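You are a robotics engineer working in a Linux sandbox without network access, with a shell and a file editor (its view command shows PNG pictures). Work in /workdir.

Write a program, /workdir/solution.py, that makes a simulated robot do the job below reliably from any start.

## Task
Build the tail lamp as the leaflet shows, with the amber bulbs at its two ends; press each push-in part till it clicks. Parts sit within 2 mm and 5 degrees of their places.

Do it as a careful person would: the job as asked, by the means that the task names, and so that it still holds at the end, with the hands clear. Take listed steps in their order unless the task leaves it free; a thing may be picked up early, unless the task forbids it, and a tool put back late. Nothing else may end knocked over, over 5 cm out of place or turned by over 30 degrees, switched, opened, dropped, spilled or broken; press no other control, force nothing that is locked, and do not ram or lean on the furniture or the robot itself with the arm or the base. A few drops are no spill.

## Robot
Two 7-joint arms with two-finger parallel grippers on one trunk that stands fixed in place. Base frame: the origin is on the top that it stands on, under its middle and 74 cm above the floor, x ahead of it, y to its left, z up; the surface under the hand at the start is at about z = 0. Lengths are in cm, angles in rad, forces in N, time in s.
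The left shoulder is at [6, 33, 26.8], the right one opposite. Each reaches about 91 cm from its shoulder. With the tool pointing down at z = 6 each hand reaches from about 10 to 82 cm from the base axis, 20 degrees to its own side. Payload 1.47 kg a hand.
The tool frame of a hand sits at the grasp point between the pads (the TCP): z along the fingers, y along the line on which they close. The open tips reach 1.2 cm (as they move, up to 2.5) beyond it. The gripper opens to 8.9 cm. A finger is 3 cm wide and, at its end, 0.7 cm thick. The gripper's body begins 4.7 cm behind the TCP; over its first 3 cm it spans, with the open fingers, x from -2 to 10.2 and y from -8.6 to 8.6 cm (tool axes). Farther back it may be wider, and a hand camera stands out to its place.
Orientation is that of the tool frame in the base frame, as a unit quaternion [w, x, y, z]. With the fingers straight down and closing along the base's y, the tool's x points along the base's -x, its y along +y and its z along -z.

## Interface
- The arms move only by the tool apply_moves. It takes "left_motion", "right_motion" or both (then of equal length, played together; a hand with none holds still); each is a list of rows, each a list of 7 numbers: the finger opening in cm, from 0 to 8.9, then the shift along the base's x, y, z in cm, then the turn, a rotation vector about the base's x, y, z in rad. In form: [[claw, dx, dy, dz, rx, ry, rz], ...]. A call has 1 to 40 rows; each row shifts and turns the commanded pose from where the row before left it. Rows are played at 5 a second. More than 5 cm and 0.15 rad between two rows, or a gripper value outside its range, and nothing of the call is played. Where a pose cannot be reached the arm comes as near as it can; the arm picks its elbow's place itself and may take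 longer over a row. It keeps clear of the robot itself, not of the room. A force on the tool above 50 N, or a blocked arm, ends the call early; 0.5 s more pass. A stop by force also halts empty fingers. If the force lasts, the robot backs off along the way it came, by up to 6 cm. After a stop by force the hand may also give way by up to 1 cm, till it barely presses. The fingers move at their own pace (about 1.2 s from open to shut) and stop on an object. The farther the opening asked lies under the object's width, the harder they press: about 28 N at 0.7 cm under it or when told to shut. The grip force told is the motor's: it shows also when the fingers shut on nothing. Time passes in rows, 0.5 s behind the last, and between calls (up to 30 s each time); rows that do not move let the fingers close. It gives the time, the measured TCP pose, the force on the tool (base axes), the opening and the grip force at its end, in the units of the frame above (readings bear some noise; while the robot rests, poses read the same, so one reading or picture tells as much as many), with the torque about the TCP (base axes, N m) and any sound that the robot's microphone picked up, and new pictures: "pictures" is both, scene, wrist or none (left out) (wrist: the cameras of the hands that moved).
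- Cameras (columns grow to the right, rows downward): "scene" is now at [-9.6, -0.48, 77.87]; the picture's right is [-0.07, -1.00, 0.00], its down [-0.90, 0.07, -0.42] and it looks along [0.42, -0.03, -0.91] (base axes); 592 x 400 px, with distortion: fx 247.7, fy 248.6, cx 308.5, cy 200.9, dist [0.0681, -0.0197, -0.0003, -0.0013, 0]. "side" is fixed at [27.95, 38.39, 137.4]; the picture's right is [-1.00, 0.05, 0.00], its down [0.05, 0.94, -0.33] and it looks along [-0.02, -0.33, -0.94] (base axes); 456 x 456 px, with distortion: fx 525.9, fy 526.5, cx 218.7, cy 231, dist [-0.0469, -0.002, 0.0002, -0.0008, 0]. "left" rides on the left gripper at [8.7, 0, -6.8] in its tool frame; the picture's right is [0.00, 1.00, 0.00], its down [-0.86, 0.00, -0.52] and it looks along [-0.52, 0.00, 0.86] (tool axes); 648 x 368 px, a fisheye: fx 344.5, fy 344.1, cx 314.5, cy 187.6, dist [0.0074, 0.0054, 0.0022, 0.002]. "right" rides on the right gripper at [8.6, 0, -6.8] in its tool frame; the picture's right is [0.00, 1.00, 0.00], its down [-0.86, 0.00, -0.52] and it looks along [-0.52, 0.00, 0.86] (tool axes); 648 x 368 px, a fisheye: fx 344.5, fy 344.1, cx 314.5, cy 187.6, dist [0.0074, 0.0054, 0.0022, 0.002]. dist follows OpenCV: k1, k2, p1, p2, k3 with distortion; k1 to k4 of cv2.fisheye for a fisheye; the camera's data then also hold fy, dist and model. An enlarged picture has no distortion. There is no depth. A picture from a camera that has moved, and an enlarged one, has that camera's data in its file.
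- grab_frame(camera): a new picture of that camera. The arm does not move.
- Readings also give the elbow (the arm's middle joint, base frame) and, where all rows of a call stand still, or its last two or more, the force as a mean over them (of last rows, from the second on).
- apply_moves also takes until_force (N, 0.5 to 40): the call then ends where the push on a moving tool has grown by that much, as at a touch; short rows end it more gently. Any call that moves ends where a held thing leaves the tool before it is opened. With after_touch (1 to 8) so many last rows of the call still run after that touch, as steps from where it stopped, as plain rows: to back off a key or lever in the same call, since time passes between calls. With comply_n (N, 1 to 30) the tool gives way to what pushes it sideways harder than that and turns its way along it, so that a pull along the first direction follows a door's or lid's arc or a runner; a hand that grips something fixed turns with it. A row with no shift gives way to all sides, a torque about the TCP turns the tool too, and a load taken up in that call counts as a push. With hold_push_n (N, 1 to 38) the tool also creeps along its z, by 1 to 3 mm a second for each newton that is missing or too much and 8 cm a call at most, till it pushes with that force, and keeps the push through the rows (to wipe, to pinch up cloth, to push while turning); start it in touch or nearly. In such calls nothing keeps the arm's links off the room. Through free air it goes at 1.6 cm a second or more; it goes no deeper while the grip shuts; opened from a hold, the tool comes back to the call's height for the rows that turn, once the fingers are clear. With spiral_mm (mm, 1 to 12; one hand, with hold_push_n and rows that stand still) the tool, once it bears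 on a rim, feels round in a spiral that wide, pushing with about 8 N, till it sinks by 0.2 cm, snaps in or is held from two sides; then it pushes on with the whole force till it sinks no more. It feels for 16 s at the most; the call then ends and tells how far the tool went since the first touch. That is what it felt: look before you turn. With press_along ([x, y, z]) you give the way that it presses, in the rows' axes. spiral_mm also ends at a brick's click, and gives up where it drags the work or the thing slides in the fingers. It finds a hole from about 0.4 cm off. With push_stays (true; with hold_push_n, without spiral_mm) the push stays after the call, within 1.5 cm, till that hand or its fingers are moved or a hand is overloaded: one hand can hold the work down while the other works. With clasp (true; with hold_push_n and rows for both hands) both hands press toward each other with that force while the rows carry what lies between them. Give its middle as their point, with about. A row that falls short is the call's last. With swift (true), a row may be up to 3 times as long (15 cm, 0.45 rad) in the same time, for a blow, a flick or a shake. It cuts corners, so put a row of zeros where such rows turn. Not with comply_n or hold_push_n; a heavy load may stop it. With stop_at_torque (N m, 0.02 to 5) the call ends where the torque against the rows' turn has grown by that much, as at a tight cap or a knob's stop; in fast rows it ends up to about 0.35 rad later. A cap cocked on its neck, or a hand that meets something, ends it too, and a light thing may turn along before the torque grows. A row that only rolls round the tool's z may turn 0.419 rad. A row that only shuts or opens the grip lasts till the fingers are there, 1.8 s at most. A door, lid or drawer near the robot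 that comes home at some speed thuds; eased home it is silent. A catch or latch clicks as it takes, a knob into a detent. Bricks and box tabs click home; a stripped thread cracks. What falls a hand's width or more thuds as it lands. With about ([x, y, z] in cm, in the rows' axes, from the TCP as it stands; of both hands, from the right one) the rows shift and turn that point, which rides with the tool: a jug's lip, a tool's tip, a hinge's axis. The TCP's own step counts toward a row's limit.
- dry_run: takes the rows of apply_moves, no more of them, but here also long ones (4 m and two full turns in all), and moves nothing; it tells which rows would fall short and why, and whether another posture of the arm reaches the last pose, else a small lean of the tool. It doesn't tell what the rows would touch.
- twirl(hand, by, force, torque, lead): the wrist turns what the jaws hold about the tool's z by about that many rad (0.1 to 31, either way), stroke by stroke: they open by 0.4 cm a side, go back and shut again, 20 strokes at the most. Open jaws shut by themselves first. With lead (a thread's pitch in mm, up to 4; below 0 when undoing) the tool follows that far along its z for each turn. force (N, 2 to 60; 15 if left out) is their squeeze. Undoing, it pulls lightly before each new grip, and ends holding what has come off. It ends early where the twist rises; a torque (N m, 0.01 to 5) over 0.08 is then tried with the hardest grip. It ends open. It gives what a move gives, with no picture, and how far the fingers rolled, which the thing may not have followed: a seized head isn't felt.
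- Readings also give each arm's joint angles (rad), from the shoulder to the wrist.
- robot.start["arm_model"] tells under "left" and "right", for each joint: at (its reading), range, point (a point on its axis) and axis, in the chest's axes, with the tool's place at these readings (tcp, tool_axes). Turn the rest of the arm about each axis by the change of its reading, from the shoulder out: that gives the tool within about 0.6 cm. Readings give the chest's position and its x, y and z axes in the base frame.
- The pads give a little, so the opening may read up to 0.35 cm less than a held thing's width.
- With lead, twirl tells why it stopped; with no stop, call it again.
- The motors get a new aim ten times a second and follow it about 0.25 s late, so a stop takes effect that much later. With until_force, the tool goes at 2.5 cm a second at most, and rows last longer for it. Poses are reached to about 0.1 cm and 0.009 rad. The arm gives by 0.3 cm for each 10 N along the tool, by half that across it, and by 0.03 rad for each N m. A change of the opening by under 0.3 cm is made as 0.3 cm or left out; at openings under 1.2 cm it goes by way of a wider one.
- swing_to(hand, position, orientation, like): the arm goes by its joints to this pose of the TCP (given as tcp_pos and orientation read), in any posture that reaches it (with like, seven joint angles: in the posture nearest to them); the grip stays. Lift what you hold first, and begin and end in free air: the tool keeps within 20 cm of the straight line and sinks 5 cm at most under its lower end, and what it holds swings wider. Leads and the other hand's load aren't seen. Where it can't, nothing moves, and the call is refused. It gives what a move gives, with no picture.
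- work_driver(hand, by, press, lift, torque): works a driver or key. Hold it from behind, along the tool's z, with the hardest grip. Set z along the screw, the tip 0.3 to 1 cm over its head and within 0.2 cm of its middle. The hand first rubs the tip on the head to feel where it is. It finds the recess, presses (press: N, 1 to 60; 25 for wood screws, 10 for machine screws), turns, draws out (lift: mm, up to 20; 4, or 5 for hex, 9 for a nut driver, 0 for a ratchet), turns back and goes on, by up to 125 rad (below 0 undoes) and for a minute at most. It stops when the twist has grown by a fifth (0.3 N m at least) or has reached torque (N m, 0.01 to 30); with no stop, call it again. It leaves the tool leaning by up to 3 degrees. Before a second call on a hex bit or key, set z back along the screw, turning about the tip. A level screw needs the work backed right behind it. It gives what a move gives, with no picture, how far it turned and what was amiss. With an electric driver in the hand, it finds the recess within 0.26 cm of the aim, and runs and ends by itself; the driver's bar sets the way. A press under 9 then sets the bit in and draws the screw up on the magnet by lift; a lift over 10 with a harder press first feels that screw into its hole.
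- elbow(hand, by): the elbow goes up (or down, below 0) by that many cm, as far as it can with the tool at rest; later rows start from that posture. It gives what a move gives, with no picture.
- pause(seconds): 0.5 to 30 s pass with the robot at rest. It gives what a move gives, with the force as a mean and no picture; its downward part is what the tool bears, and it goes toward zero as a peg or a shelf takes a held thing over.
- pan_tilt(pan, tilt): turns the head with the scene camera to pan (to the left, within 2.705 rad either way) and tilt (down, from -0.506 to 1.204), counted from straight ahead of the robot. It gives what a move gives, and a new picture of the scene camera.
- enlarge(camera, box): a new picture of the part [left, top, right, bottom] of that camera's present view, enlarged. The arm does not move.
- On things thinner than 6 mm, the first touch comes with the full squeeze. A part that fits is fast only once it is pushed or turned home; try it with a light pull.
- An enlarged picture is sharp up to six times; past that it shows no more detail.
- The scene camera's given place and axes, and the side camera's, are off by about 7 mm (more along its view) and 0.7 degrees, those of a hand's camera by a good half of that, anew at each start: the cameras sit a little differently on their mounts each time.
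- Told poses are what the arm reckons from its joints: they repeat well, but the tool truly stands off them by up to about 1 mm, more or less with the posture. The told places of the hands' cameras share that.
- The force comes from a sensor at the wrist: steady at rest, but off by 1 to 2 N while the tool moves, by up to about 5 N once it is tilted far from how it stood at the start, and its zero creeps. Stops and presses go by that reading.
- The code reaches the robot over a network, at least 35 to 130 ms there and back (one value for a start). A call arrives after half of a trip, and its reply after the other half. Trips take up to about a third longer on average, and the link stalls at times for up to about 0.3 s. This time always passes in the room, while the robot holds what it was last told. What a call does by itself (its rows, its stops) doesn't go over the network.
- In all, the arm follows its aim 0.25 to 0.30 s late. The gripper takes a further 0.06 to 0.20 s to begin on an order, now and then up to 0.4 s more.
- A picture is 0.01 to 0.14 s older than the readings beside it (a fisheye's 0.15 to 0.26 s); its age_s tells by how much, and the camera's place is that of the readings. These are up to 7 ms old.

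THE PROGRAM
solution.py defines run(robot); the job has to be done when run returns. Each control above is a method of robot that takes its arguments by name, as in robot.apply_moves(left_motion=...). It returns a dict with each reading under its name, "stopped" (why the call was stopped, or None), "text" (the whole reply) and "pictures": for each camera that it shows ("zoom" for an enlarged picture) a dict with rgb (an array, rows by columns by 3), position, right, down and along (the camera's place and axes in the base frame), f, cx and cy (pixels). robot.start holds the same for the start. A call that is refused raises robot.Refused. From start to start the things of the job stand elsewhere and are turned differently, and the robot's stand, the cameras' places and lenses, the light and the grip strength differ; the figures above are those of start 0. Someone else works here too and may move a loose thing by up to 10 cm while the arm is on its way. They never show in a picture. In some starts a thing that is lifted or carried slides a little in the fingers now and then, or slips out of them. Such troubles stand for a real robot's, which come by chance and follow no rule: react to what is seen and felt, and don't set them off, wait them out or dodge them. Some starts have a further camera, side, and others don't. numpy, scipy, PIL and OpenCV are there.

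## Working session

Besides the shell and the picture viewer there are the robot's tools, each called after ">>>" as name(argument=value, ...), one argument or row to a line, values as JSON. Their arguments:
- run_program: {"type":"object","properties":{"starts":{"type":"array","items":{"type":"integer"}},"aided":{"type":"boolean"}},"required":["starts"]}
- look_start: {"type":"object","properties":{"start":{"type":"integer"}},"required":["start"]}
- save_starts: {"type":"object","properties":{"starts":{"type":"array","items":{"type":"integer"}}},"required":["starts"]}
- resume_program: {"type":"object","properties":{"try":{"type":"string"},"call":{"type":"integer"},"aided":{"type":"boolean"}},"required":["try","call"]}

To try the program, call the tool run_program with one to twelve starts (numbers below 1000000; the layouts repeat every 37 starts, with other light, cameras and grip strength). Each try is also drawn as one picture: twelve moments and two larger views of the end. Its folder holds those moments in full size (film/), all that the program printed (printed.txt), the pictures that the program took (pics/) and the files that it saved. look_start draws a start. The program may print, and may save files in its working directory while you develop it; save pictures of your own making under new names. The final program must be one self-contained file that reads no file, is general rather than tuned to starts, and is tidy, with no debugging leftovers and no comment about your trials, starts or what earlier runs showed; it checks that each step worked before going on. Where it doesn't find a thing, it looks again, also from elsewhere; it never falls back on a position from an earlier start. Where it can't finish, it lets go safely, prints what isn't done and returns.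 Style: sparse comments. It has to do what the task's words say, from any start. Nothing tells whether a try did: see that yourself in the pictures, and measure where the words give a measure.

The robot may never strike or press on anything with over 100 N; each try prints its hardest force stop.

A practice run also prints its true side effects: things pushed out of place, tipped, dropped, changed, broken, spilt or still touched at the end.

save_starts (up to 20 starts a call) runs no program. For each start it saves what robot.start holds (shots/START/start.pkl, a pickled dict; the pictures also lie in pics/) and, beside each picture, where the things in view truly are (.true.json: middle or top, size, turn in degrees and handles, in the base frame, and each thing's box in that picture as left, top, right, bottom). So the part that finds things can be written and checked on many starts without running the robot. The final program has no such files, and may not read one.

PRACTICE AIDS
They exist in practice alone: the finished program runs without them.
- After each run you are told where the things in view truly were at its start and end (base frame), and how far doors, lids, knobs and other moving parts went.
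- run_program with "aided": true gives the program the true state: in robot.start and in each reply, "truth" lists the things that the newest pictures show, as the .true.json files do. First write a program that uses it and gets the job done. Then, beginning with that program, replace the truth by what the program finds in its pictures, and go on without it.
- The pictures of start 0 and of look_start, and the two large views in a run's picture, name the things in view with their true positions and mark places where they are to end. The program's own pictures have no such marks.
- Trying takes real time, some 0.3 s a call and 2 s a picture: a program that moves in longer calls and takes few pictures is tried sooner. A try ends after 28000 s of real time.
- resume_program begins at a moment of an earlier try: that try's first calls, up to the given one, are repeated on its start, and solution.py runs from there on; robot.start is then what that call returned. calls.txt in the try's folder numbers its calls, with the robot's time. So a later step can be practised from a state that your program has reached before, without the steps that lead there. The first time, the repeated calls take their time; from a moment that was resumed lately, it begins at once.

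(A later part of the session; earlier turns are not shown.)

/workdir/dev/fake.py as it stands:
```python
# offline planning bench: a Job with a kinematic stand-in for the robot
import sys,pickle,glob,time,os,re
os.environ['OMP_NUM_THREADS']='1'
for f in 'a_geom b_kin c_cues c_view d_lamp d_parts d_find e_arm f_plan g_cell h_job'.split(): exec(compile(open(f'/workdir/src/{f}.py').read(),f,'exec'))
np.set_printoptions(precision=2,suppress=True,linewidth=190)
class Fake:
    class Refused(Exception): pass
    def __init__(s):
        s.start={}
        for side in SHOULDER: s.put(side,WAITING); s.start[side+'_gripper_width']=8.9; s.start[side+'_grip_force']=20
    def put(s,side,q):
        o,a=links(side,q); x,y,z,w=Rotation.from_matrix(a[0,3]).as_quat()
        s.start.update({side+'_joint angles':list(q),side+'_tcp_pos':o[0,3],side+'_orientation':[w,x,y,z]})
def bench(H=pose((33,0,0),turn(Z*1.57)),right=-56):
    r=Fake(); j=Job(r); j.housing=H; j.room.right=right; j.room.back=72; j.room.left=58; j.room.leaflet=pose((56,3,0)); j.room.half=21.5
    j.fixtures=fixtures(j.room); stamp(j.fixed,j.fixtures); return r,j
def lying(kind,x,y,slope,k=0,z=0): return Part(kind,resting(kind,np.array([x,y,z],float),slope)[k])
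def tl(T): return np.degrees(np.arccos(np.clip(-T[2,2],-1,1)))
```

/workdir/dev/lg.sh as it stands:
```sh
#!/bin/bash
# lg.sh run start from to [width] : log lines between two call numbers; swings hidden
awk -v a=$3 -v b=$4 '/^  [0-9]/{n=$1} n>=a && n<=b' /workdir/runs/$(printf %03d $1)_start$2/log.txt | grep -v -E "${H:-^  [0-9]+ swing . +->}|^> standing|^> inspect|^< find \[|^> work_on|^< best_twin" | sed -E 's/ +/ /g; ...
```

```bash
cd /workdir && cat src/e_arm.py
```

```text
# ---------------------------------------------------------------- moving

class Trouble(Exception):
    """A step did not go as planned; it may be tried again. Round the place, if one is given, things are not as they were seen."""

    def __init__(self, text, place=None):
        super().__init__(text)
        self.place = None if place is None else place * (1, 1, 0) + Z


class NoWay(Trouble):
    """The arm cannot get to a posture from where it is."""


class Refusal(Trouble):
    """The robot did not take a call."""


# A picture in which nothing shows can make a fit fail.
FAULTS = (Trouble, ValueError, IndexError, cv2.error)


def steps(a, b, step, most):
    whole = np.r_[b[:3, 3] - a[:3, 3], rotvec(b[:3, :3] @ a[:3, :3].T)]
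    n = int(np.clip(np.ceil(max(norm(whole[:3]) / step, norm(whole[3:]) / 0.1)), 1, most))
    return [whole / n] * n


class Arm:
    def __init__(self, cell, side):
        self.cell, self.side = cell, side
        self.claw = OPEN
        self.mount = np.eye(4)
        self.offset, self.told = np.zeros(3), np.eye(4)
        self.white = np.zeros(3)
        self.part, self.span = None, 0.0
        self.bent = np.zeros(3)
        self.goal, self.shunned = None, []

    def read(self, name):
        return np.array(self.cell.state[f"{self.side}_{name}"], float)

    @property
    def joints(self):
        return self.read("joint angles")

    @property
    def width(self):
        return float(self.read("gripper_width"))

    @property
    def squeezing(self):
        return self.read("grip_force") > 1.2

    @property
    def tool(self):
        w, x, y, z = self.read("orientation")
        return pose(self.read("tcp_pos") + self.offset, Rotation.from_quat([x, y, z, w]).as_matrix())

    @property
    def aim(self):
        """The pose from which the next rows count."""
        told = shifted(self.told, self.offset)
        error = difference(told, self.tool)
        return told if norm(error[:3]) < 0.16 and norm(error[3:]) < 0.03 else self.tool

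    @property
    def other(self):
        return next(arm for arm in self.cell.arms.values() if arm is not self)

    @property
    def tips(self):
        """The outermost points of the fingers and of what they hold."""
        tips = oblong(1.6, self.claw / 2 + 1.2, 2.5)
        if self.part:
            corners = self.part.kind.shape.corners
            tips = np.vstack([tips, move(self.part.pose, block(*corners.max(0)[:2], 0, corners[:, 2].max()))])
        return tips

    def above(self, T, more=0.0):
        """The pose over T at which the hand may travel."""
        return shifted(T, uphill(T[:3, 3]) * max(self.cell.floor + 0.6 + more - move(T, self.tips)[:, 2].min(), 0))

    def gaps(self, q, travel=False, beside=WAITING):
        """For each posture, its gaps to the room, the things, the robot and the other arm; the fingers count only in travel."""
        room, floor, frames, sizes = self.cell.room, self.cell.floor, links(self.side, q), BALLS[:, 5]
        places, guards = balls(frames), balls(frames, GUARD)
        under = floor if travel else self.cell.skyline(places, sizes) * (LINK < 3)
        to_head = np.hypot(places[:, LINK < 2, 0] + 4, places[:, LINK < 2, 1]) - 14
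        to_shoulder = norm(guards - SHOULDER[self.other.side] * (1, 0.85, 0.925)) - 9
        to_robot = np.minimum(gap_to_robot(guards, 0), to_shoulder) - GUARD[:, 4] - 0.6 * travel
        to_other = norm(places[:, :, None] - balls(links(self.other.side, beside))[0]) - sizes[:, None] - sizes - 2 - travel
        gaps = [room.gap(places, BALLS[:, 4]), places[..., 2] - sizes - under, to_head, to_robot, to_other.min(2)]
        if travel:
            tips = balls(frames, np.insert(self.tips, 0, 3, axis=1))
            gaps += [room.gap(tips, 1.0), gap_to_robot(tips, 0), tips[..., 2] - floor]
        return np.stack([gap.min(1) for gap in gaps], 1)

    def strain(self, q, margin):
        """How awkward each posture is: near a joint's end, elbow low, wrist twisted, or near something."""
        ends = np.minimum(q - LOWEST, HIGHEST - q)
        elbow = links(self.side, q)[0][:, 1, 2]
        twisted = np.maximum(np.abs(q[:, [0, 2, 4]]) - 1.0, 0).sum(1)
        gap = np.minimum(self.gaps(q).min(1), 3)
        barred = (gap < margin) | (ends.min(1) < 0.04 * margin)
        return 8 * np.maximum(0.3 - ends, 0).sum(1) + 0.15 * np.maximum(45 - elbow, 0) + twisted + 0.5 * (3 - gap) + 99 * barred

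    def posture(self, *poses, margin=0.0):
        """The best posture at the first pose from which the arm can slide on through the others, and its cost."""
        q = postures(self.side, poses[0])
        if not len(q):
            return None, np.inf
        cost, before = self.strain(q, margin), q
        for T in poses[1:]:
            after = postures(self.side, T)
            if not len(after):
                return None, np.inf
            steps = norm((before[:, None] - after) * (0.5, 1, 0.5, 1, 1, 1, 1))
            nearest = steps.argmin(1)
            cost = np.maximum(cost, self.strain(after, margin)[nearest]) + 8 * np.maximum(steps.min(1) - 0.35, 0)
            before = after[nearest]
        best = (cost + 0.35 * norm((q - self.joints) * (1, 1, 1, 1, 1, 1, 0.3))).argmin()
        return (q[best], cost[best]) if cost[best] < 50 else (None, np.inf)

    def leg(self, a, b, least):
        """Stops on the straight way between two postures that keep the tool near its line; None if that way is not free."""
        t = np.linspace(0, 1, int(8 + 7 * np.abs(b - a).max()))[:, None]
        q = a + (b - a) * t
        if (self.gaps(q, True, self.other.joints) < least).any():
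            return None
        tcp = links(self.side, q)[0][:, 3]
        if norm(tcp - tcp[0] - (tcp[-1] - tcp[0]) * t).max() < 16 and tcp[:, 2].min() > min(tcp[0, 2], tcp[-1, 2]) - 3.5:
            return [b]
        return [a + (b - a) * k / 3 for k in (1, 2, 3)]

    def lifted(self, q, height):
        """A posture near q with the tool at least that high."""
        for _ in range(3):
            z = links(self.side, q + np.vstack([np.zeros(7), 0.01 * np.eye(7)]))[0][:, 3, 2]
            slope = (z[1:] - z[0]) / 0.01
            q = np.clip(q + slope * max(height - z[0], 0) / (slope @ slope), LOWEST, HIGHEST - 0.06)
        return q

    def detours(self, start, goal):
        """Lists of stops between two postures: lifted, and drawn ever more toward a raised posture."""
        height = links(self.side, [start, goal])[0][:, 3, 2].min() + 5
        for pull, shares in product((0, 0.1, 0.2, 0.35, 0.6, 1), ((0.5,), (0.2, 0.5, 0.8), (0, 0.5, 1))):
            stops = start + np.outer(shares, goal - start)
            for raised in (REACHING, WAITING):
                yield [self.lifted(q + pull * (raised - q) * (np.arange(7) < 6), height) for q in stops]

    def explore(self, start, goal, least):
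        """Stops of a free way, found by growing a tree of short steps from each end."""
        trees = [[start]], [[goal]]
        for k in range(1500):
            own, other = trees[k % 2], trees[1 - k % 2]
            target = self.cell.random.uniform(LOWEST + 0.06, HIGHEST - 0.06)
            path = own[norm(np.array([p[-1] for p in own]) - target).argmin()]
            q = path[-1] + (target - path[-1]) * min(self.cell.random.uniform(0.2, 1.2) / norm(target - path[-1]), 1)
            if self.leg(path[-1], q, least):
                own.append(path + [q])
                rest = other[norm(np.array([p[-1] for p in other]) - q).argmin()]
                if self.leg(q, rest[-1], least):
                    yield (own[-1] + rest[::-1])[::1 - 2 * (k % 2)][1:-1]

    def route(self, goal):
        """A free way to the goal, with as few stops as may be."""
        start = self.joints
        least = np.minimum(self.gaps([start, goal], True, self.other.joints).min(0) - 0.2, 0.3)
        for stops in chain([[]], self.detours(start, goal), self.explore(start, goal, least)):
            stops = [start, *stops, goal]
            if all(self.leg(a, b, least) for a, b in zip(stops, stops[1:])):
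                for k in range(len(stops) - 2, 0, -1):
                    if self.leg(stops[k - 1], stops[k + 1], least):
                        stops.pop(k)
                return [q for a, b in zip(stops, stops[1:]) for q in self.leg(a, b, least)]
        raise NoWay("there is no free way for the arm")

    def swing(self, q):
        """Goes to a posture. A stretch that the robot refuses is halved, and a short one is done in rows."""
        if q is None:
            raise Trouble("a pose is out of reach")
        stops, refusals = self.route(q), 0
        while stops:
            origins, axes = links(self.side, stops[0])
            T = pose(origins[0, 3], axes[0, 3])
            x, y, z, w = Rotation.from_matrix(T[:3, :3]).as_quat().tolist()
            try:
                self.cell.call("swing_to", hand=self.side, position=(T[:3, 3] - self.offset).tolist(),
                               orientation=[w, x, y, z], like=stops[0].tolist())
                self.told = shifted(T, -self.offset)
            except Refusal:
                refusals += 1
                if refusals > 16:
                    raise NoWay("the arm found no way") from None
                if np.abs(stops[0] - self.joints).max() > 0.3:
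                    stops.insert(0, (stops[0] + self.joints) / 2)
                    continue
                self.rows(steps(self.aim, T, 1.5, 20) + [REST])
            if self.cell.state["stopped"]:
                raise Trouble(f"the arm stopped: {self.cell.state['stopped']}")
            stops.pop(0)
            astray = norm(links(self.side, self.joints)[0] - origins).max() > 6 and (stops or self.gaps(self.joints).min() < 0)
            if astray or norm((self.tool - T)[:3, 3]) > 1.5:
                raise NoWay("the arm did not get where it should")

    def motion(self, rows):
        return {f"{self.side}_motion": [[float(self.claw), *map(float, row)] for row in rows]}

    def rows(self, rows, **options):
        aim, whole = self.aim, np.sum(rows, axis=0)
        self.told = pose(aim[:3, 3] + whole[:3] - self.offset, turn(whole[3:]) @ aim[:3, :3])
        return self.cell.call("apply_moves", **self.motion(rows), **options)

    def hover(self, T, way=Z, slow=0.0):
        """Goes to the height for travel over the way to T."""
        self.goal = T
        self.rise()
        choices = (self.posture(self.above(shifted(T, way * slow), more), T)[0] for more in (0, 1.5, 3))
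        self.swing(next((q for q in choices if q is not None), None))

    def descend(self, T, slow, way=Z, pace=0.15):
        """Comes down to T, over the last stretch slowly and against that way; tells how far short of T it met something."""
        start = shifted(T, way * slow)
        over = shifted(start, uphill(start[:3, 3]) * max(self.aim[2, 3] - start[2, 3], 0))
        rows = steps(self.aim, over, 0.5, 3) + steps(over, start, 0.5, 15) + [REST] + steps(start, T, pace, 20) + [REST]
        coarse = steps(self.aim, over, 1, 1) + steps(over, start, 1, 6) + steps(start, T, 1, 1)
        if "meet the robot" in self.cell.ask("dry_run", **self.motion(coarse))["text"]:
            raise Trouble("the hand would meet the robot")
        stopped = self.rows(rows, until_force=3.5)["stopped"]
        short = (self.tool - T)[:3, 3]
        if not stopped and norm(short) > 0.35:
            raise Trouble("the arm falls short")
        if short @ way > slow + 0.3:
            raise Trouble("the hand met something on its way down", T[:3, 3])
        return short @ way if stopped else 0.0

    def push(self, force, **options):
        """Presses downward, and tells whether it kept that up. The arm stays bent by the push till it rises."""
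        stages = (0.55 * force, force) if force > 25 else (force,)
        stopped = any(self.rows([REST] * 7, hold_push_n=stage, press_along=[0, 0, -1], **options)["stopped"] for stage in stages)
        inward = unit((SHOULDER[self.side] - self.tool[:3, 3]) * (1, 1, 0))
        self.bent = np.zeros(3) if stopped else -0.048 * force * Z + 0.024 * max(force - 5, 0) * inward * ("comply_n" in options)
        return not stopped

    def grip(self, opening):
        if abs(opening - self.claw) > 0.05:
            self.claw = float(np.clip(opening, 0, OPEN))
            self.rows([REST] * 2)

    def release(self, by=0.6):
        part, self.part = self.part, None
        self.grip(self.span + by)
        return Part(part.kind, self.tool @ part.pose)

    def rise(self):
        height = self.above(self.aim)[2, 3] - self.aim[2, 3]
        if height > 0.3:
            up, bent, self.bent = uphill(self.aim[:3, 3]), self.bent, np.zeros(3)
            slow = [np.r_[0.25 * up - bent * (k == 0), 0, 0, 0] for k in range(4)]
            self.rows(slow + steps(pose(), pose(up * max(height - 1, 0)), 1.5, 30) + [REST])

    def park(self):
        if np.abs(self.joints - WAITING)[:6].max() > 0.15:
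            self.rise()
            self.swing(np.r_[WAITING[:6], np.clip(self.joints[6], -2.5, 2.5)])
```

```bash
cd /workdir && cat src/d_lamp.py && cat dev/ed.py && cat /tmp/t25.py && cat /tmp/scenes.py | head -80
```

```text
# ---------------------------------------------------------------- the housing (origin: on the table, under its middle)

SOCKETS, PLATE = (-9.3, -2.75, 2.75, 9.3), (15.98, 7.79, 1.1)
FLOOR, RIM, LEDGE_Y, RELAY_Y, TAB_X, TAB_TOP, PIN_X = 2.8, 3.38, -5.3, 5.5, 14.3, 2.39, 5.8


def housing_shape():
    solids = [lathe((1.1, FLOOR), (1.1, 3.7), (1.02, 3.8), x=x, n=24) for x in SOCKETS]
    solids += [lathe((0.755, FLOOR), (0.755, 3.5), (0.675, 3.6), y=LEDGE_Y, n=24), block(1.7, 1.7, 2.1, 3.29, y=RELAY_Y),
               np.vstack([block(*PLATE[:2], 0.25, 0.85), block(15.73, 7.54, 0, PLATE[2])]),
               block(15.9, 1.49, 1.1, TAB_TOP), block(8.19, 2.1, 1.1, FLOOR, y=-5.09)]
    curves = [oblong(0.735, 0.27, 3.8, x) for x in SOCKETS]
    curves += [oblong(0.48, 0.18, 3.6, y=LEDGE_Y), oblong(1.7, 1.7, 3.29, y=RELAY_Y), oblong(5.75, 2.96, RIM),
               oblong(2.39, 1.59, RIM, y=LEDGE_Y), oblong(2.16, 1.35, RIM, y=LEDGE_Y)]
    for s in (-1, 1):
        curves += [ring(0.43, FLOOR, s * PIN_X, LEDGE_Y, 24), ring(0.705, TAB_TOP, s * TAB_X, 0, 24),
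                   oblong(0.13, 0.37, 3.29, s * 0.6, RELAY_Y), oblong(2.96, 2.96, RIM, s * SOCKETS[-1])]
    hidden = [block(12.5, 3.2, 1.1, FLOOR), block(1.7, 2.2, 1.1, 2.1, y=RELAY_Y - 0.5),
              block(2.39, 0.12, FLOOR, RIM, y=LEDGE_Y - 1.47), block(2.39, 0.12, FLOOR, RIM, y=LEDGE_Y + 1.47)]
    for s in (-1, 1):
        hidden += [block(12.5, 0.12, FLOOR, RIM, y=s * 3.08), block(0.12, 3.2, FLOOR, RIM, s * 12.38),
                   block(0.3, 3.2, FLOOR, RIM, s * 6.04), block(0.12, 1.59, FLOOR, RIM, s * 2.28, LEDGE_Y)]
    return Shape(solids, curves, hidden), Shape(solids[:6], (), hidden)


HOUSING, WHITE_PIECES = housing_shape()


def fingertip(opening):
    """How far the fingers reach beyond the TCP."""
    return 5.5 * np.sqrt(1 - ((opening / 2 - 0.9) / 5.5) ** 2) - 2.99


def finger_shape(opening):
    tip, gap, plates, rest = fingertip(opening), opening / 2, [], []
    layers = (0, 0.2, 1.5, 0.05, 0.5), (0.2, 0.68, 1.6, 0, 0.5), (0.68, 1.2, 0.8, 0.7, 0)
    for s in (-1, 1):
        pad, plate, back = (block(half, 2, s * (gap + inner), s * (gap + outer), 0, tip - end - 2, r)[:, [0, 2, 1]]
                            for inner, outer, half, end, r in layers)
        lever = np.vstack([oblong(1.5, 1.3, tip - 4, 0, s * (gap + 1.7)), oblong(1.5, 2.6, -6, 0, s * (gap / 2 + 3.6))])
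        plates += [pad, plate]
        rest += [back, lever]
    return Shape(plates, hidden=rest)


def plan_of(view, image, middle, half, z, step):
    """The picture laid flat on the plane at that height; rows run along y and columns along x."""
    xs, ys = (middle[k] + np.arange(-half[k], half[k] + 1e-6, step) for k in (0, 1))
    grid = np.stack([*np.meshgrid(xs, ys), np.full((len(ys), len(xs)), z)], -1)
    pixels = view.project(grid)
    return grid, sample(image, pixels), view.sees(pixels)


def locate(view, layers, middle, span, yaws):
    """The pose on the table at which each layer's points (all at one height) fall best on its image, and how well."""
    step, best = 0.2, (0, None)
    n = int(max(norm(points[:, :2]).max() for _, points in layers) / step) + 1
    plans = [plan_of(view, image, middle, np.add(span, n * step), points[0, 2], step) for image, points in layers]
    maps = [blur(np.where(seen, plan, 0.4).astype(np.float32), 0.3 / step) for _, plan, seen in plans]
    for yaw in yaws:
        R = turn(Z * yaw)
        score = np.prod([sum(image[n + j:len(image) - n + j, n + i:image.shape[1] - n + i]
                             for i, j, _ in np.round(points @ R.T / step).astype(int)) / len(points)
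                         for image, (_, points) in zip(maps, layers)], axis=0)
        j, i = np.unravel_index(score.argmax(), score.shape)
        if score[j, i] > best[0]:
            best = (score[j, i], pose((*plans[0][0][n + j, n + i, :2], 0), R))
    return best


def spot_housing(view, middle, span, yaws):
    """Finds the bare housing by its white sockets on black."""
    _, tones, seen = plan_of(view, view.map(light), middle, np.add(span, 10), 3.6, 0.3)
    tones = view.map(light) - np.percentile(tones[seen], 5)
    sockets = np.array([(x, 0, 3.6) for x in SOCKETS] + [(0, LEDGE_Y, 3.6), (0, RELAY_Y, 3.6)])
    ground = np.array([(x, y, 3.6) for x in SOCKETS for y in (-2, 2)] + [(x, LEDGE_Y, 3.6) for x in (-6, -3, 3, 6)])
    bright = blur(ramp(tones, 0.7, 1.0), 0.5 * view.scale(np.r_[middle, 3.6]))
    plate = 0.5 + ramp(view.map(blue), 0, 0.2) / 2, np.array([(x, 6.3, 1.1) for x in (-7, -5, 5, 7)])
    score, T = locate(view, [(bright, sockets), (ramp(tones, 0.8, 0.5), ground), plate], middle, span, yaws)
    return T if score > 0.2 else None


def spot_plate(view, near):
    """Finds the housing, whatever it bears, by the blue plate that it lies on."""
    plate = ramp(view.map(blue), 0, 0.25)
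    inside, outside = (along(oblong(15.98 + d, 7.79 + d, 1.0), 1.5)[0] for d in (-0.35, 0.4))
    inside = inside[(np.abs(inside[:, 1]) > 4) & (np.abs(inside[:, 0]) > 9) | (inside[:, 1] > 7)]
    yaws = heading(near) + np.arange(-0.6, 0.61, 0.025)
    return locate(view, [(plate, inside), (1 - plate, outside)], near[:2, 3], (12, 12), yaws)


def measure_room(room, whole, near):
    """The walls stand where the table's green ends; the leaflet is a white line 42 cm long on it."""
    grid, plan, seen = plan_of(whole, whole.map(green), (45, 0), (45, 80), 0, 0.5)
    _, labels, stats, _ = cv2.connectedComponentsWithStats(((plan > 0.5) & seen).astype(np.uint8))
    middle = labels[np.abs(grid[..., 1]) < 45]
    table = (stats[labels, cv2.CC_STAT_AREA] > 1200) & np.isin(labels, middle[middle > 0])
    x, y = np.where(table, grid[..., 0], 0), np.where(table, grid[..., 1], 0)
    ahead, beside = (grid[0, :, 0] > 40) & (grid[0, :, 0] < 64), np.abs(np.abs(grid[:, 0, 1]) - 37) < 9
    room.right = min(room.right, np.percentile(y.min(0)[ahead], 30) + 1)
    room.left = max(room.left, np.percentile(y.max(0)[ahead], 60))
    room.back = max(room.back, np.percentile(x.max(1)[beside], 70) - 1)
    foot = [(0.5, y, 0) for y in np.linspace(-20.3, 20.3, 15)]
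    before = [(-0.5, y, 0) for y in np.linspace(-20, 20, 15)] + [(0.4, y, 0) for y in (-23, -22.2, -21.8, 21.8, 22.2, 23)]
    paper = near.map(grey) * ramp(near.map(light), 4.6, 4.9)
    layers = [(paper, np.array(foot)), (1 - paper, np.array(before))]
    score, T = locate(near, layers, (55, 0), (12, 25), np.arange(-0.3, 0.31, 0.015))
    if score > 0.4:
        room.leaflet, room.half = T, 21.5


def fixtures(room):
    stand = np.vstack([oblong(9, room.half, 0, 8.6), oblong(0.5, room.half, 26, 15.5)])
    column = Shape([lathe((7.0, 0), (7.0, 1.6), n=24), lathe((5.0, 0), (5.0, 22), n=24)])
    trunk = Shape([lathe((5.2, 0), (5.2, 5.5), n=24), lathe((3.5, 0), (3.5, 30), n=16)])
    return [(Shape([stand]), room.leaflet), (trunk, pose()), *((column, pose(place * (1, 1, 0))) for place in SHOULDER.values())]


def calibrate(views, rough, opening):
    """The hand camera's true place on its mount, and the housing's pose, from views of the housing and the open fingers."""
    placed = []
    for view in views:
        T = spot_housing(view, rough[:2, 3], (4, 4), heading(rough) + np.arange(-0.12, 0.121, 0.015))
        if T is None:
            return None
        T = fit([view], [(WHITE_PIECES, light)], T, (0.5, 0.5, 0.8, 0.008, 0.008, 0.03), (0.7, 0.5, 0.3, 0.2))
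        placed.append(fit([view], [(HOUSING, None)], T, (0.1, 0.1, 0.2, 0.008, 0.008, 0.005), (0.12, 0.1)))
    spread = np.r_[0.5, 0.5, 0.5, 0.008, 0.008, 0.008, 2, 2, 0.01, 1e-4, 1e-4, 0.05, 0.3, np.full(3 * len(views), 0.03)]
    fingers, whole = finger_shape(opening), [copy.copy(view) for view in views]
    shapes = [HOUSING] * len(views) + [fingers] * len(views)

    def scene(x):
        """The poses of the housing and the camera in each view, then those of the fingers and the camera on the tool."""
        cameras = [shifted(nudged(view.told, x[:6]), by) for view, by in zip(views, x[13:].reshape(-1, 3))]
        on_tool = pose(x[12] * CAMERA[:3, 2]), nudged(CAMERA, x[:6])
        return [(nudged(rough, x[6:12]), camera) for camera in cameras] + [on_tool] * len(views)

    def errors(x):
        return np.concatenate([m.errors(*placing) for m, placing in zip(matches, scene(x))])

    def drawn_in(x, reaches):
        for reach in reaches:
            for m in matches:
                m.reach = reach
            x = solve(errors, matches, spread, x)
        for view, (_, camera) in zip(views + whole, scene(x)):
            view.pose = camera
        return x

    matches = [Match(view, HOUSING, T, 0.1) for view, T in zip(views, placed)]
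    x = drawn_in(np.zeros(len(spread)), (200, 40, 8, 2))
    for view in whole:
        view.free = np.ones_like(view.free)
    starts = [pose(CAMERA[:3, :3] @ (right, down, -0.15)) for right, down in product((-0.2, -0.07, 0.07, 0.2), (-0.1, 0, 0.1))]
    fits = [fit(whole, [(fingers, None)], T, (0.2, 0.2, 0.2, 1e-4, 1e-4, 1e-4), (0.12, 0.08, 0.05)) for T in starts]
    T = max(fits, key=lambda T: agreement(whole, [(fingers, None)], T, 0.035))
    matches += [Match(view, fingers, T, 0.05) for view in whole]
    x = drawn_in(x, (40, 8, 2))
    for reach in (0.12, 0.08):
        matches = [Match(view, shape, T, reach) for view, shape, (T, _) in zip(views + whole, shapes, scene(x))]
        x = drawn_in(x, (2,))
    return nudged(np.eye(4), x[:6]), scene(x)[0][0]


def refit_housing(views, T, place):
    """The housing's pose as these views show it round a place on it, and how well they do."""
    looks, about, found = [(HOUSING, None)], T @ pose(place), []
    for reaches in ((0.15, 0.1, 0.07), (0.6, 0.35, 0.15, 0.07)):
        near = fit(views, looks, T, (0.3, 0.3, 0.03, 0.002, 0.002, 0.015), reaches, about)
        found.append((near, agreement(views, looks, near)))
    return max(found, key=lambda f: f[1])
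import os; os.chdir('/workdir')
def sub(path, old, new):
    s = open(path).read(); assert s.count(old) == 1, (path, old, s.count(old)); open(path, 'w').write(s.replace(old, new))
def between(path, a, b, new):
    s = open(path).read(); i = s.index(a); j = s.index(b, i); open(path, 'w').write(s[:i] + new + s[j:])
G, K, U, V, L, R, F, A, P, C, J, T = [f'src/{n}.py' for n in 'a_geom b_kin c_cues c_view d_lamp d_parts d_find e_arm f_plan g_cell h_job'.split()] + ['dev/trace.py']
exec(open('/workdir/dev/chain.py').read())
def load(run,start): return pickle.load(open(f'/workdir/runs/{run:03d}_start{start}/log.pkl','rb'))
for run,start,n,side,right in ((36,26,115,'left',-48),(36,26,119,'right',-48),(36,26,147,'left',-48),(36,26,151,'left',-48)):
    l=load(run,start)[n]; r,j=bench(l['housing'],right); j.room.leaflet,j.room.half=l['leaflet']; upto(j,GROMMET); j.fixtures=fixtures(j.room); j.fixed[:]=0; stamp(j.fixed,j.fixtures)
    a=j.arms[side]; seat=GROMMET.seats[0]; a.claw=1.75; a.span=1.96
    for name,held in (('planned',l['held'][1]),('seen',inv(l['tool'])@l['fits'][-1][1])):
        a.part=Part(GROMMET,held); pl=Planner(a,j.terrain(),.25); ends=seat@about_z(24,a.part.yaw)
        for short in (0,.55*.94):
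            tools=pose(Z*short)@j.housing@ends@inv(held); c=pl.terrain.cost(tools,a.span,a.span+.6)
            out=[]
            for k in np.flatnonzero(np.isfinite(c)):
                T=tools[k]; over=a.above(shifted(T,2.5*way_out(T)),1.0)
                g=[(lambda q:(np.minimum(a.gaps(q).min(1),9).max().round(2),int(a.gaps(q)[a.gaps(q).min(1).argmax()].argmin())) if len(q) else None)(postures(side,t)) for t in (over,T)]
                out.append((int(k),round(float(c[k]),1),round(float(pl.reach(T)),1),str(g).replace('np.float64','')))
            print(n,name,round(short,1),out)
exec(open('/tmp/tray.py').read())
NAMES=dict(s=(SMALL_BULB,[TAU/4]),a=(AMBER,[TAU/4]),c=(COLLAR,[1.33]),g=(GROMMET,[1.17,np.pi]),r=(RELAY,[TAU/4]),f=(REFLECTOR,[.65,np.pi]))
def scenes(seed,count,names):
  rng=np.random.default_rng(seed); n=0
  while n<count:
    kind,slopes=NAMES[rng.choice(list(names))]
    r,j=bench(pose((rng.uniform(25,41),rng.uniform(-6,6),0),turn(Z*rng.uniform(-3.14,3.14)))); upto(j,kind)
    j.room.leaflet=pose((j.housing[0,3]+rng.uniform(19,24),3,0)); j.fixtures=fixtures(j.room); j.fixed[:]=0; stamp(j.fixed,j.fixtures)
    j.relief=np.roll(r3,int(rng.uniform(-5,3)/STEP),1).copy(); dx=rng.uniform(-5,3)
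    stamp(j.relief,[(Shape([block(10,11,0,.9,41+dx,-32)]),pose())])
    others=[]
    if LEAFLET_ORDER.index(kind)<4: others=[Part(RED_LENS,pose((46+dx,-27,.9),turn(Z*1.57))),Part(INDICATOR,pose((36+dx,-26,.9))),Part(INDICATOR,pose((37+dx,-37,.9))),Part(SMALL_LENS,pose((46+dx,-40,.9)))]
    s=1 if kind.side=='left' else -1
    x,y=rng.uniform(18,55),s*rng.uniform(12,48)
    z=float(sample(j.relief,cell_of([[x,y]]))[0])
    p=lying(kind,0,0,rng.choice(slopes),0,z); p.pose=pose((x,y,0),turn(Z*rng.uniform(0,TAU)))@p.pose; j.loose=others
    c=move(p.pose,pts(kind))
    if z>1 or (c[:,2]-sample(j.terrain().heights,cell_of(c))).min()<-.05: continue
    n+=1; seat=kind.seats[rng.integers(len(kind.seats))]; yield j,p,seat,others
```

```bash
cd /workdir && cat dev/chain.py && cat dev/sh.sh && sh dev/sh.sh 36 26 108 135
```

```text
# offline: plan chains with routes on a kinematic stand-in
exec(open('/workdir/dev/fake.py').read())
def fkT(side,q):
    o,a=links(side,q); return poses(a[:,3],o[:,3])
def track(side,q,T):
    for _ in range(60):
        Ts=fkT(side,q+np.vstack([np.zeros(7),1e-4*np.eye(7)]))
        e=np.r_[T[:3,3]-Ts[0,:3,3],10*rotvec(T[:3,:3]@Ts[0,:3,:3].T)]
        if norm(e)<.02: break
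        J=np.array([np.r_[t[:3,3]-Ts[0,:3,3],10*rotvec(t[:3,:3]@Ts[0,:3,:3].T)] for t in Ts[1:]]).T/1e-4
        q=q+np.linalg.pinv(J)@(e*min(1,1.5/norm(e)))
    return q
WID=[0]; WORST=[9]
def _swing(a,q):
    if q is None: raise Trouble('a pose is out of reach')
    a.route(q); a.cell.robot.put(a.side,q)
def _rows(a,rows,**o):
    T=a.tool; q=a.joints
    for row in rows:
        T=pose(T[:3,3]+row[:3],turn(row[3:])@T[:3,:3]); q=track(a.side,q,T)
        w=a.claw; f=np.array([(0,s*(w/2+out),fingertip(w)-back) for s in(-1,1) for out,back in((-0.2,0.9),(0.05,1.9))])
        WORST[0]=min(WORST[0],gap_to_robot(balls(links(a.side,q),GUARD),GUARD[:,4]).min(),gap_to_robot(move(T,f),1).min())
    a.cell.robot.put(a.side,q); a.cell.state[a.side+'_gripper_width']=max(a.claw,WID[0]); return {'stopped':None}
Arm.swing,Arm.rows=_swing,_rows; Fake.dry_run=lambda s,**k:{'text':''}
_shove=Job.shove
def shove(j,arm,part):
    terrain=j.terrain(); arm,plan=j.choose(arm,j.terrain(part),lambda pl:pl.shove(part,terrain))
    if plan: j.use(arm).rise(); arm.claw=0; arm.hover(plan[0]); part.pose=shifted(part.pose,.7*plan[1]); INFO.append(' top' if plan[2] else ' side')
    return bool(plan)
Job.shove=shove
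_pick=Job.pick; INFO=[]
def pick(j,arm,part,g,w): WID[0]=w; INFO.append(f' {arm.side[0]}{tl(part.pose@g):.0f}'); _pick(j,arm,part,g,w)
Job.pick=pick
_sd=Job.set_down
def sd(j,arm,T): INFO.append(f'/{tl(T):.0f}'); _sd(j,arm,T); p=j.loose[-1]; p.pose=shifted(p.pose,-Z*move(p.pose,p.kind.shape.corners)[:,2].min()); INFO.append(f'>{p.middle[:2].round()}t{np.degrees(tilt(p.pose)):.0f}')
Job.set_down=sd
def trychain(j,part,seat,others=(),quiet=False):
    j.loose=[*others,part];t=time.time();INFO[:]=[f'{part.kind.name} {part.middle.round(1)} t{np.degrees(tilt(part.pose)):.0f} y{np.degrees(np.arctan2(part.pose[1,2],part.pose[0,2])):.0f}:']; WORST[0]=9; ok=False
    for a in j.arms.values(): a.part,a.shunned=None,[]; j.robot.put(a.side,WAITING)
    for n in range(7):
        part.tries+=1
        try:
            arms=j.arms_for(part.middle,part.kind.side); a=j.use(arms[0]); a.claw=OPEN
            st=Planner(a,j.terrain(part)).viewpoints(part.middle,19+part.kind.shape.radius,3)
            if st: a.swing(st[-1])
            arm,plan=j.choose(a,j.terrain(part),lambda pl:pl.direct(part,j.housing@seat))
            if plan: j.pick(arm,part,*plan[:2]); arm.hover(plan[2]@plan[0]); INFO.append(' DIRECT'); ok=True; break
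            if not j.restage(arm,part,seat):
                m=part.middle; WID[0]=0
                if not j.shove(arm,part): INFO.append(' NONE');break
                INFO.append(f' shove{(part.middle-m)[:2].round(1)}')
            part=j.loose[-1]
        except Trouble as e:
            INFO.append(f' !{e}')
            if any(a.part for a in j.arms.values()): break
            for a in j.arms.values(): a.shunned,a.goal=a.shunned+[a.goal]*(a.goal is not None),None
    if not quiet or not ok or any('!' in x for x in INFO) or WORST[0]<.1: print(''.join(INFO),'gap %.1f %.0fs'%(WORST[0],time.time()-t),flush=True)
    return ok
def upto(j,kind): j.fitted=[Part(k,s) for k in LEAFLET_ORDER[:LEAFLET_ORDER.index(kind)] for s in k.seats]
#!/bin/bash
# sh.sh run start from to [width]: high-level log
H='^  [0-9]+ (swing|pause)|^> standing|^> inspect|^< find |^> work_on|^< best_twin|^< standing_out *$|^< work_on|^< restage|^> restage|^< direct|^< refit|^< line_up|^   <|^   doubt|^< survey|^> make|^> line_up' sh /workdir/dev/lg.sh $1 $2 $3 $4 200 | grep -v -E '^ [0-9]+ . \[[-0-9. ]*\] -> .*g[0-9]+ *$' | sed -E 's/< inspect = \[\w+ \[(V[0-9]+).*\]\] </insp \1 </; s/ s1\.00>/>/; s/ F\[[^]]*\]//; s/steel |round |reflector c/ /g; s/< find_held/held/' | cut -c1-${5:-130}
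held V29 = < up [0.12 0.01 2.04] t169 y180 s0.80> moved [0 0 0] [0 0 0]
 111 l [0.11 -0.11 -5.09]  -> [24.24 10.09 5.78] t10 w4.69 g27 STOP touch 
 112 l [0 0 0] hold_push_n=5 -> [24.27 10.05 5.77] t10 w4.69 g27 
< insert = False
insp V30 < up [24.25 10.34 3.74] t0 y0>
< standing_out = 0.02
insp V33 < up [35.79 48.22 1.8 ] t0 y-0 s0.53>
> pick left < up [35.79 48.22 1.8 ] t0 y-0 s0.53> {[0 0 3.25] t180 y-162} 4.80
```

```bash
cd /workdir && cat src/a_geom.py
```

```text
"""Builds the tail lamp: finds every part by fitting its shape to the pictures, then fits them in the leaflet's order."""
import copy
import re
from functools import cache
from itertools import chain, permutations, product

import cv2
import numpy as np
from scipy.spatial import ConvexHull
from scipy.spatial.transform import Rotation

X, Y, Z = np.eye(3)
TAU = 2 * np.pi
REST = np.zeros(6)


# ---------------------------------------------------------------- geometry (cm, rad; poses are 4 x 4)

def turn(vector):
    return cv2.Rodrigues(np.asarray(vector, float))[0]


def rotvec(R):
    return Rotation.from_matrix(R).as_rotvec()


def pose(position=(0, 0, 0), R=None):
    T = np.eye(4)
    T[:3, 3] = position
    if R is not None:
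        T[:3, :3] = R
    return T


def inv(T):
    return pose(-T[:3, :3].T @ T[:3, 3], T[:3, :3].T)


def move(T, points):
    return np.asarray(points, float) @ T[:3, :3].T + T[:3, 3]


def shifted(T, by):
    return pose(T[:3, 3] + by, T[:3, :3])


def nudged(T, step):
    return T @ pose(step[:3], turn(step[3:]))


def difference(A, B):
    D = inv(A) @ B
    return np.r_[D[:3, 3], rotvec(D[:3, :3])]


def norm(v):
    return np.linalg.norm(v, axis=-1)


def unit(v):
    return v / np.maximum(norm(v), 1e-9)[..., None]


def wrap(angle, period=TAU):
    return (angle + period / 2) % period - period / 2


def heading(T):
    return np.arctan2(T[1, 0], T[0, 0])


def tilt(T):
    return np.arccos(np.clip(T[2, 2], -1, 1))


def flat_on_table(T):
    return pose(T[:3, 3] * (1, 1, 0), turn(Z * heading(T)))


def ring(r, z, x=0.0, y=0.0, n=48):
    a = np.arange(n) * TAU / n
    return np.c_[x + r * np.cos(a), y + r * np.sin(a), np.full(n, z)]


def lathe(*profile, x=0.0, y=0.0, n=48):
    return np.vstack([ring(r, z, x, y, n) for r, z in profile])


def oblong(hx, hy, z, x=0.0, y=0.0, r=0.0):
    a = np.linspace(0, TAU / 4, 6 if r else 1)
    corners = [np.c_[sx * (hx - r) + r * np.cos(a + k * TAU / 4), sy * (hy - r) + r * np.sin(a + k * TAU / 4)]
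               for k, (sx, sy) in enumerate(((1, 1), (-1, 1), (-1, -1), (1, -1)))]
    flat = np.vstack(corners) + (x, y)
    return np.c_[flat, np.full(len(flat), z)]


def block(hx, hy, z0, z1, x=0.0, y=0.0, r=0.0):
    return np.vstack([oblong(hx, hy, z0, x, y, r), oblong(hx, hy, z1, x, y, r)])


def wire(corners, radius):
    cube = block(radius, radius, -radius, radius)
    return [np.vstack([cube + a, cube + b]) for a, b in zip(corners, corners[1:])]


def along(corners, step):
    """Evenly spaced points on a closed polyline, with the line's direction at each."""
    line = np.vstack([corners, corners[:1]])
    legs = np.diff(line, axis=0)
    ends = np.r_[0, np.cumsum(norm(legs))]
    n = max(2, int(ends[-1] / step))
    at = (np.arange(n) + 0.5) * ends[-1] / n
    k = np.searchsorted(ends, at) - 1
    ways = unit(legs[k])
    return line[k] + ways * (at - ends[k])[:, None], ways


class Solid:
    """A convex piece of a shape."""

    def __init__(self, corners, drawn=True):
        hull = ConvexHull(corners)
        self.corners, self.drawn = corners[hull.vertices], drawn
        self.planes = np.unique(hull.equations.round(5), axis=0)
        self.middle = self.corners.mean(0)
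        self.radius = norm(self.corners - self.middle).max()

    def silhouette(self, eye):
        ahead = unit(self.middle - eye)
        side = unit(np.cross(ahead, (0.13, 0.27, 0.95) if abs(ahead[2]) < 0.8 else X))
        seen = (self.corners - eye) @ np.c_[side, np.cross(ahead, side), ahead]
        flat = (1000 * seen[:, :2] / np.maximum(seen[:, 2:], 0.1)).astype(np.float32)
        return self.corners[cv2.convexHull(flat, returnPoints=False)[:, 0]]

    def hides(self, eye, points, margin=-0.015):
        rays = points - eye
        out = norm(np.cross(unit(rays), self.middle - eye)) < self.radius + abs(margin)
        if out.any():
            room = margin - self.planes[:, :3] @ eye - self.planes[:, 3]
            rate = rays[out] @ self.planes[:, :3].T
            t = room / np.where(np.abs(rate) < 1e-9, 1e-9, rate)
            first = np.where(rate < -1e-9, t, 0).max(1)
            out[out] = first < np.minimum(np.where(rate > -1e-9, t, 1).min(1), 1)
        return out

    def depth(self, points):
        return -(points @ self.planes[:, :3].T + self.planes[:, 3]).max(1)


class Shape:
    """Convex solids, whose silhouettes show as edges, and further closed curves that do.

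    Hidden solids only cover what lies behind them; the first `clear` solids cover nothing."""

    def __init__(self, solids, curves=(), hidden=(), clear=0):
        self.solids = [Solid(s) for s in solids] + [Solid(s, False) for s in hidden]
        self.opaque = self.solids[clear:]
        self.curves = list(curves)
        self.corners = np.vstack([s.corners for s in self.solids])
        self.middle = (self.corners.min(0) + self.corners.max(0)) / 2
        self.radius = norm(self.corners - self.middle).max()

    def edges(self, eye, step, outline=False):
        """Points on the edges seen from eye, and their directions; with outline, only those against the background."""
        lines = [along(s.silhouette(eye), step) for s in self.solids if s.drawn]
        lines += [] if outline else [along(c, step) for c in self.curves]
        points, ways = (np.vstack(x) for x in zip(*lines))
        seen = np.ones(len(points), bool)
        for s in self.opaque:
            seen &= ~s.hides(eye, 2 * points - eye if outline and s.drawn else points)
        return points[seen], ways[seen]
```

```bash
cd /workdir && grep -n "grommet" runs/036_start26/log.txt | grep -E "pick|cannot|Trouble|!" | cut -c1-170 | head -30; cat dev/fake.py | head -50
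```

```text
725:< direct <grommet [19.76 47.87  1.77] t1 y0 s0.52> {[14.11 15.92  1.45] t0 y-29} = [2.81 {[-0.03 -0.02  3.63] t160 y-141} 2.20 {[14.11 15.92  1.69] t0 y-68}] pitch -2
726:> pick left <grommet [19.76 47.87  1.77] t1 y0 s0.52> {[-0.03 -0.02  3.63] t160 y-141} 2.20
737:## Trying again: the grommet cannot be fitted as it is held.
753:< direct <grommet [34.38 20.32  0.92] t1 y0 s1.00> {[14.11 15.92  1.45] t0 y-29} = [2.70 {[-0.01  0.03  3.63] t160 y112} 2.20 {[14.11 15.92  1.69] t0 y39}] pitch -20 
754:< direct <grommet [34.38 20.32  0.92] t1 y0 s1.00> {[14.11 15.92  1.45] t0 y-29} = [2.17 {[-0.02  0.02  3.54] t170 y-53} 2.20 {[14.11 15.92  1.69] t0 y24}] pitch 10 t
755:> pick right <grommet [34.38 20.32  0.92] t1 y0 s1.00> {[-0.02  0.02  3.54] t170 y-53} 2.20
768:## Trying again: the grommet cannot be fitted as it is held.
784:< direct <grommet [28.03 -7.57  0.92] t2 y0 s1.00> {[14.11 15.92  1.45] t0 y-29} = [2.66 {[-0.02 -0.03  3.63] t160 y-131} 2.20 {[14.11 15.92  1.69] t0 y-78}] pitch -2
785:< direct <grommet [28.03 -7.57  0.92] t2 y0 s1.00> {[14.11 15.92  1.45] t0 y-29} = [2.22 {[-0.01 -0.03  3.54] t170 y79} 2.20 {[14.11 15.92  1.69] t0 y-108}] pitch 10 
786:> pick right <grommet [28.03 -7.57  0.92] t2 y0 s1.00> {[-0.01 -0.03  3.54] t170 y79} 2.20
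924:< direct <grommet [15.47 53.44  0.91] t2 y0 s0.52> {[14.03 15.98  1.45] t0 y-29} = [2.81 {[-0.02 -0.02  3.63] t160 y-136} 2.20 {[14.03 15.98  1.69] t0 y-73}] pitch -2
926:> pick left <grommet [15.47 53.44  0.91] t2 y0 s0.52> {[-0.02 -0.02  3.63] t160 y-136} 2.20
936:## Trying again: the grommet cannot be fitted as it is held.
952:< direct <grommet [35.15 19.94  0.86] t1 y-0 s1.00> {[14.03 15.98  1.45] t0 y-29} = [2.69 {[-0.02  0.03  3.63] t160 y119} 2.20 {[14.03 15.98  1.69] t0 y32}] pitch -20
953:< direct <grommet [35.15 19.94  0.86] t1 y-0 s1.00> {[14.03 15.98  1.45] t0 y-29} = [3.39 {[0.54 0.3  3.64] t170 y-151} 2.20 {[14.03 15.98  1.69] t0 y122}] pitch 10 t
954:> pick left <grommet [35.15 19.94  0.86] t1 y-0 s1.00> {[-0.02  0.03  3.63] t160 y119} 2.20
965:## Trying again: the grommet cannot be fitted as it is held.
981:< direct <grommet [33.65 24.63  0.91] t1 y0 s1.00> {[14.03 15.98  1.45] t0 y-29} = [2.79 {[-0.01  0.03  3.63] t160 y101} 2.20 {[14.03 15.98  1.69] t0 y51}] pitch -20 
982:< direct <grommet [33.65 24.63  0.91] t1 y0 s1.00> {[14.03 15.98  1.45] t0 y-29} = [3.39 {[0.56 0.27 3.64] t170 y-154} 2.20 {[14.03 15.98  1.69] t0 y126}] pitch 10 ti
983:> pick left <grommet [33.65 24.63  0.91] t1 y0 s1.00> {[-0.01  0.03  3.63] t160 y101} 2.20
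993:## Trying again: the grommet cannot be fitted as it is held.
1009:< direct <grommet [34.59 24.51  0.92] t1 y0 s1.00> {[14.03 15.98  1.45] t0 y-29} = [2.79 {[-0.03  0.01  3.63] t160 y165} 2.20 {[14.03 15.98  1.69] t0 y-14}] pitch -2
1010:< direct <grommet [34.59 24.51  0.92] t1 y0 s1.00> {[14.03 15.98  1.45] t0 y-29} = [3.40 {[0.44 0.44 3.64] t170 y-135} 2.20 {[14.03 15.98  1.69] t0 y106}] pitch 10 t
1011:> pick left <grommet [34.59 24.51  0.92] t1 y0 s1.00> {[-0.03  0.01  3.63] t160 y165} 2.20
1058:< direct <grommet [30.01 22.81  0.91] t1 y-0 s1.00> {[14.17 15.92  1.45] t0 y-29} = [4.12 {[-0.35  0.21  3.77] t160 y149} 2.20 {[14.17 15.92  1.69] t0 y2}] pitch -20
1059:< direct <grommet [30.01 22.81  0.91] t1 y-0 s1.00> {[14.17 15.92  1.45] t0 y-29} = [3.39 {[-0.64  0.01  3.51] t170 y-1} 2.20 {[14.17 15.92  1.69] t0 y-43}] pitch 10
1060:> pick right <grommet [30.01 22.81  0.91] t1 y-0 s1.00> {[-0.64  0.01  3.51] t170 y-1} 2.20
1107:< direct <grommet [24.07 -5.1   0.9 ] t1 y0 s1.00> {[14.02 15.97  1.45] t0 y-29} = [4.01 {[0.27 0.31 3.77] t160 y49} 2.20 {[14.02 15.97  1.69] t0 y103}] pitch -20 ti
1108:< direct <grommet [24.07 -5.1   0.9 ] t1 y0 s1.00> {[14.02 15.97  1.45] t0 y-29} = [4.64 {[-0.79 -0.27  3.55] t170 y19} 2.20 {[14.02 15.97  1.69] t0 y-32}] pitch 10 
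1109:> pick left <grommet [24.07 -5.1   0.9 ] t1 y0 s1.00> {[0.27 0.31 3.77] t160 y49} 2.20
# offline planning bench: a Job with a kinematic stand-in for the robot
import sys,pickle,glob,time,os,re
os.environ['OMP_NUM_THREADS']='1'
for f in 'a_geom b_kin c_cues c_view d_lamp d_parts d_find e_arm f_plan g_cell h_job'.split(): exec(compile(open(f'/workdir/src/{f}.py').read(),f,'exec'))
np.set_printoptions(precision=2,suppress=True,linewidth=190)
class Fake:
    class Refused(Exception): pass
    def __init__(s):
        s.start={}
        for side in SHOULDER: s.put(side,WAITING); s.start[side+'_gripper_width']=8.9; s.start[side+'_grip_force']=20
    def put(s,side,q):
        o,a=links(side,q); x,y,z,w=Rotation.from_matrix(a[0,3]).as_quat()
        s.start.update({side+'_joint angles':list(q),side+'_tcp_pos':o[0,3],side+'_orientation':[w,x,y,z]})
def bench(H=pose((33,0,0),turn(Z*1.57)),right=-56):
    r=Fake(); j=Job(r); j.housing=H; j.room.right=right; j.room.back=72; j.room.left=58; j.room.leaflet=pose((56,3,0)); j.room.half=21.5
    j.fixtures=fixtures(j.room); stamp(j.fixed,j.fixtures); return r,j
def lying(kind,x,y,slope,k=0,z=0): return Part(kind,resting(kind,np.array([x,y,z],float),slope)[k])
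def tl(T): return np.degrees(np.arccos(np.clip(-T[2,2],-1,1)))
```

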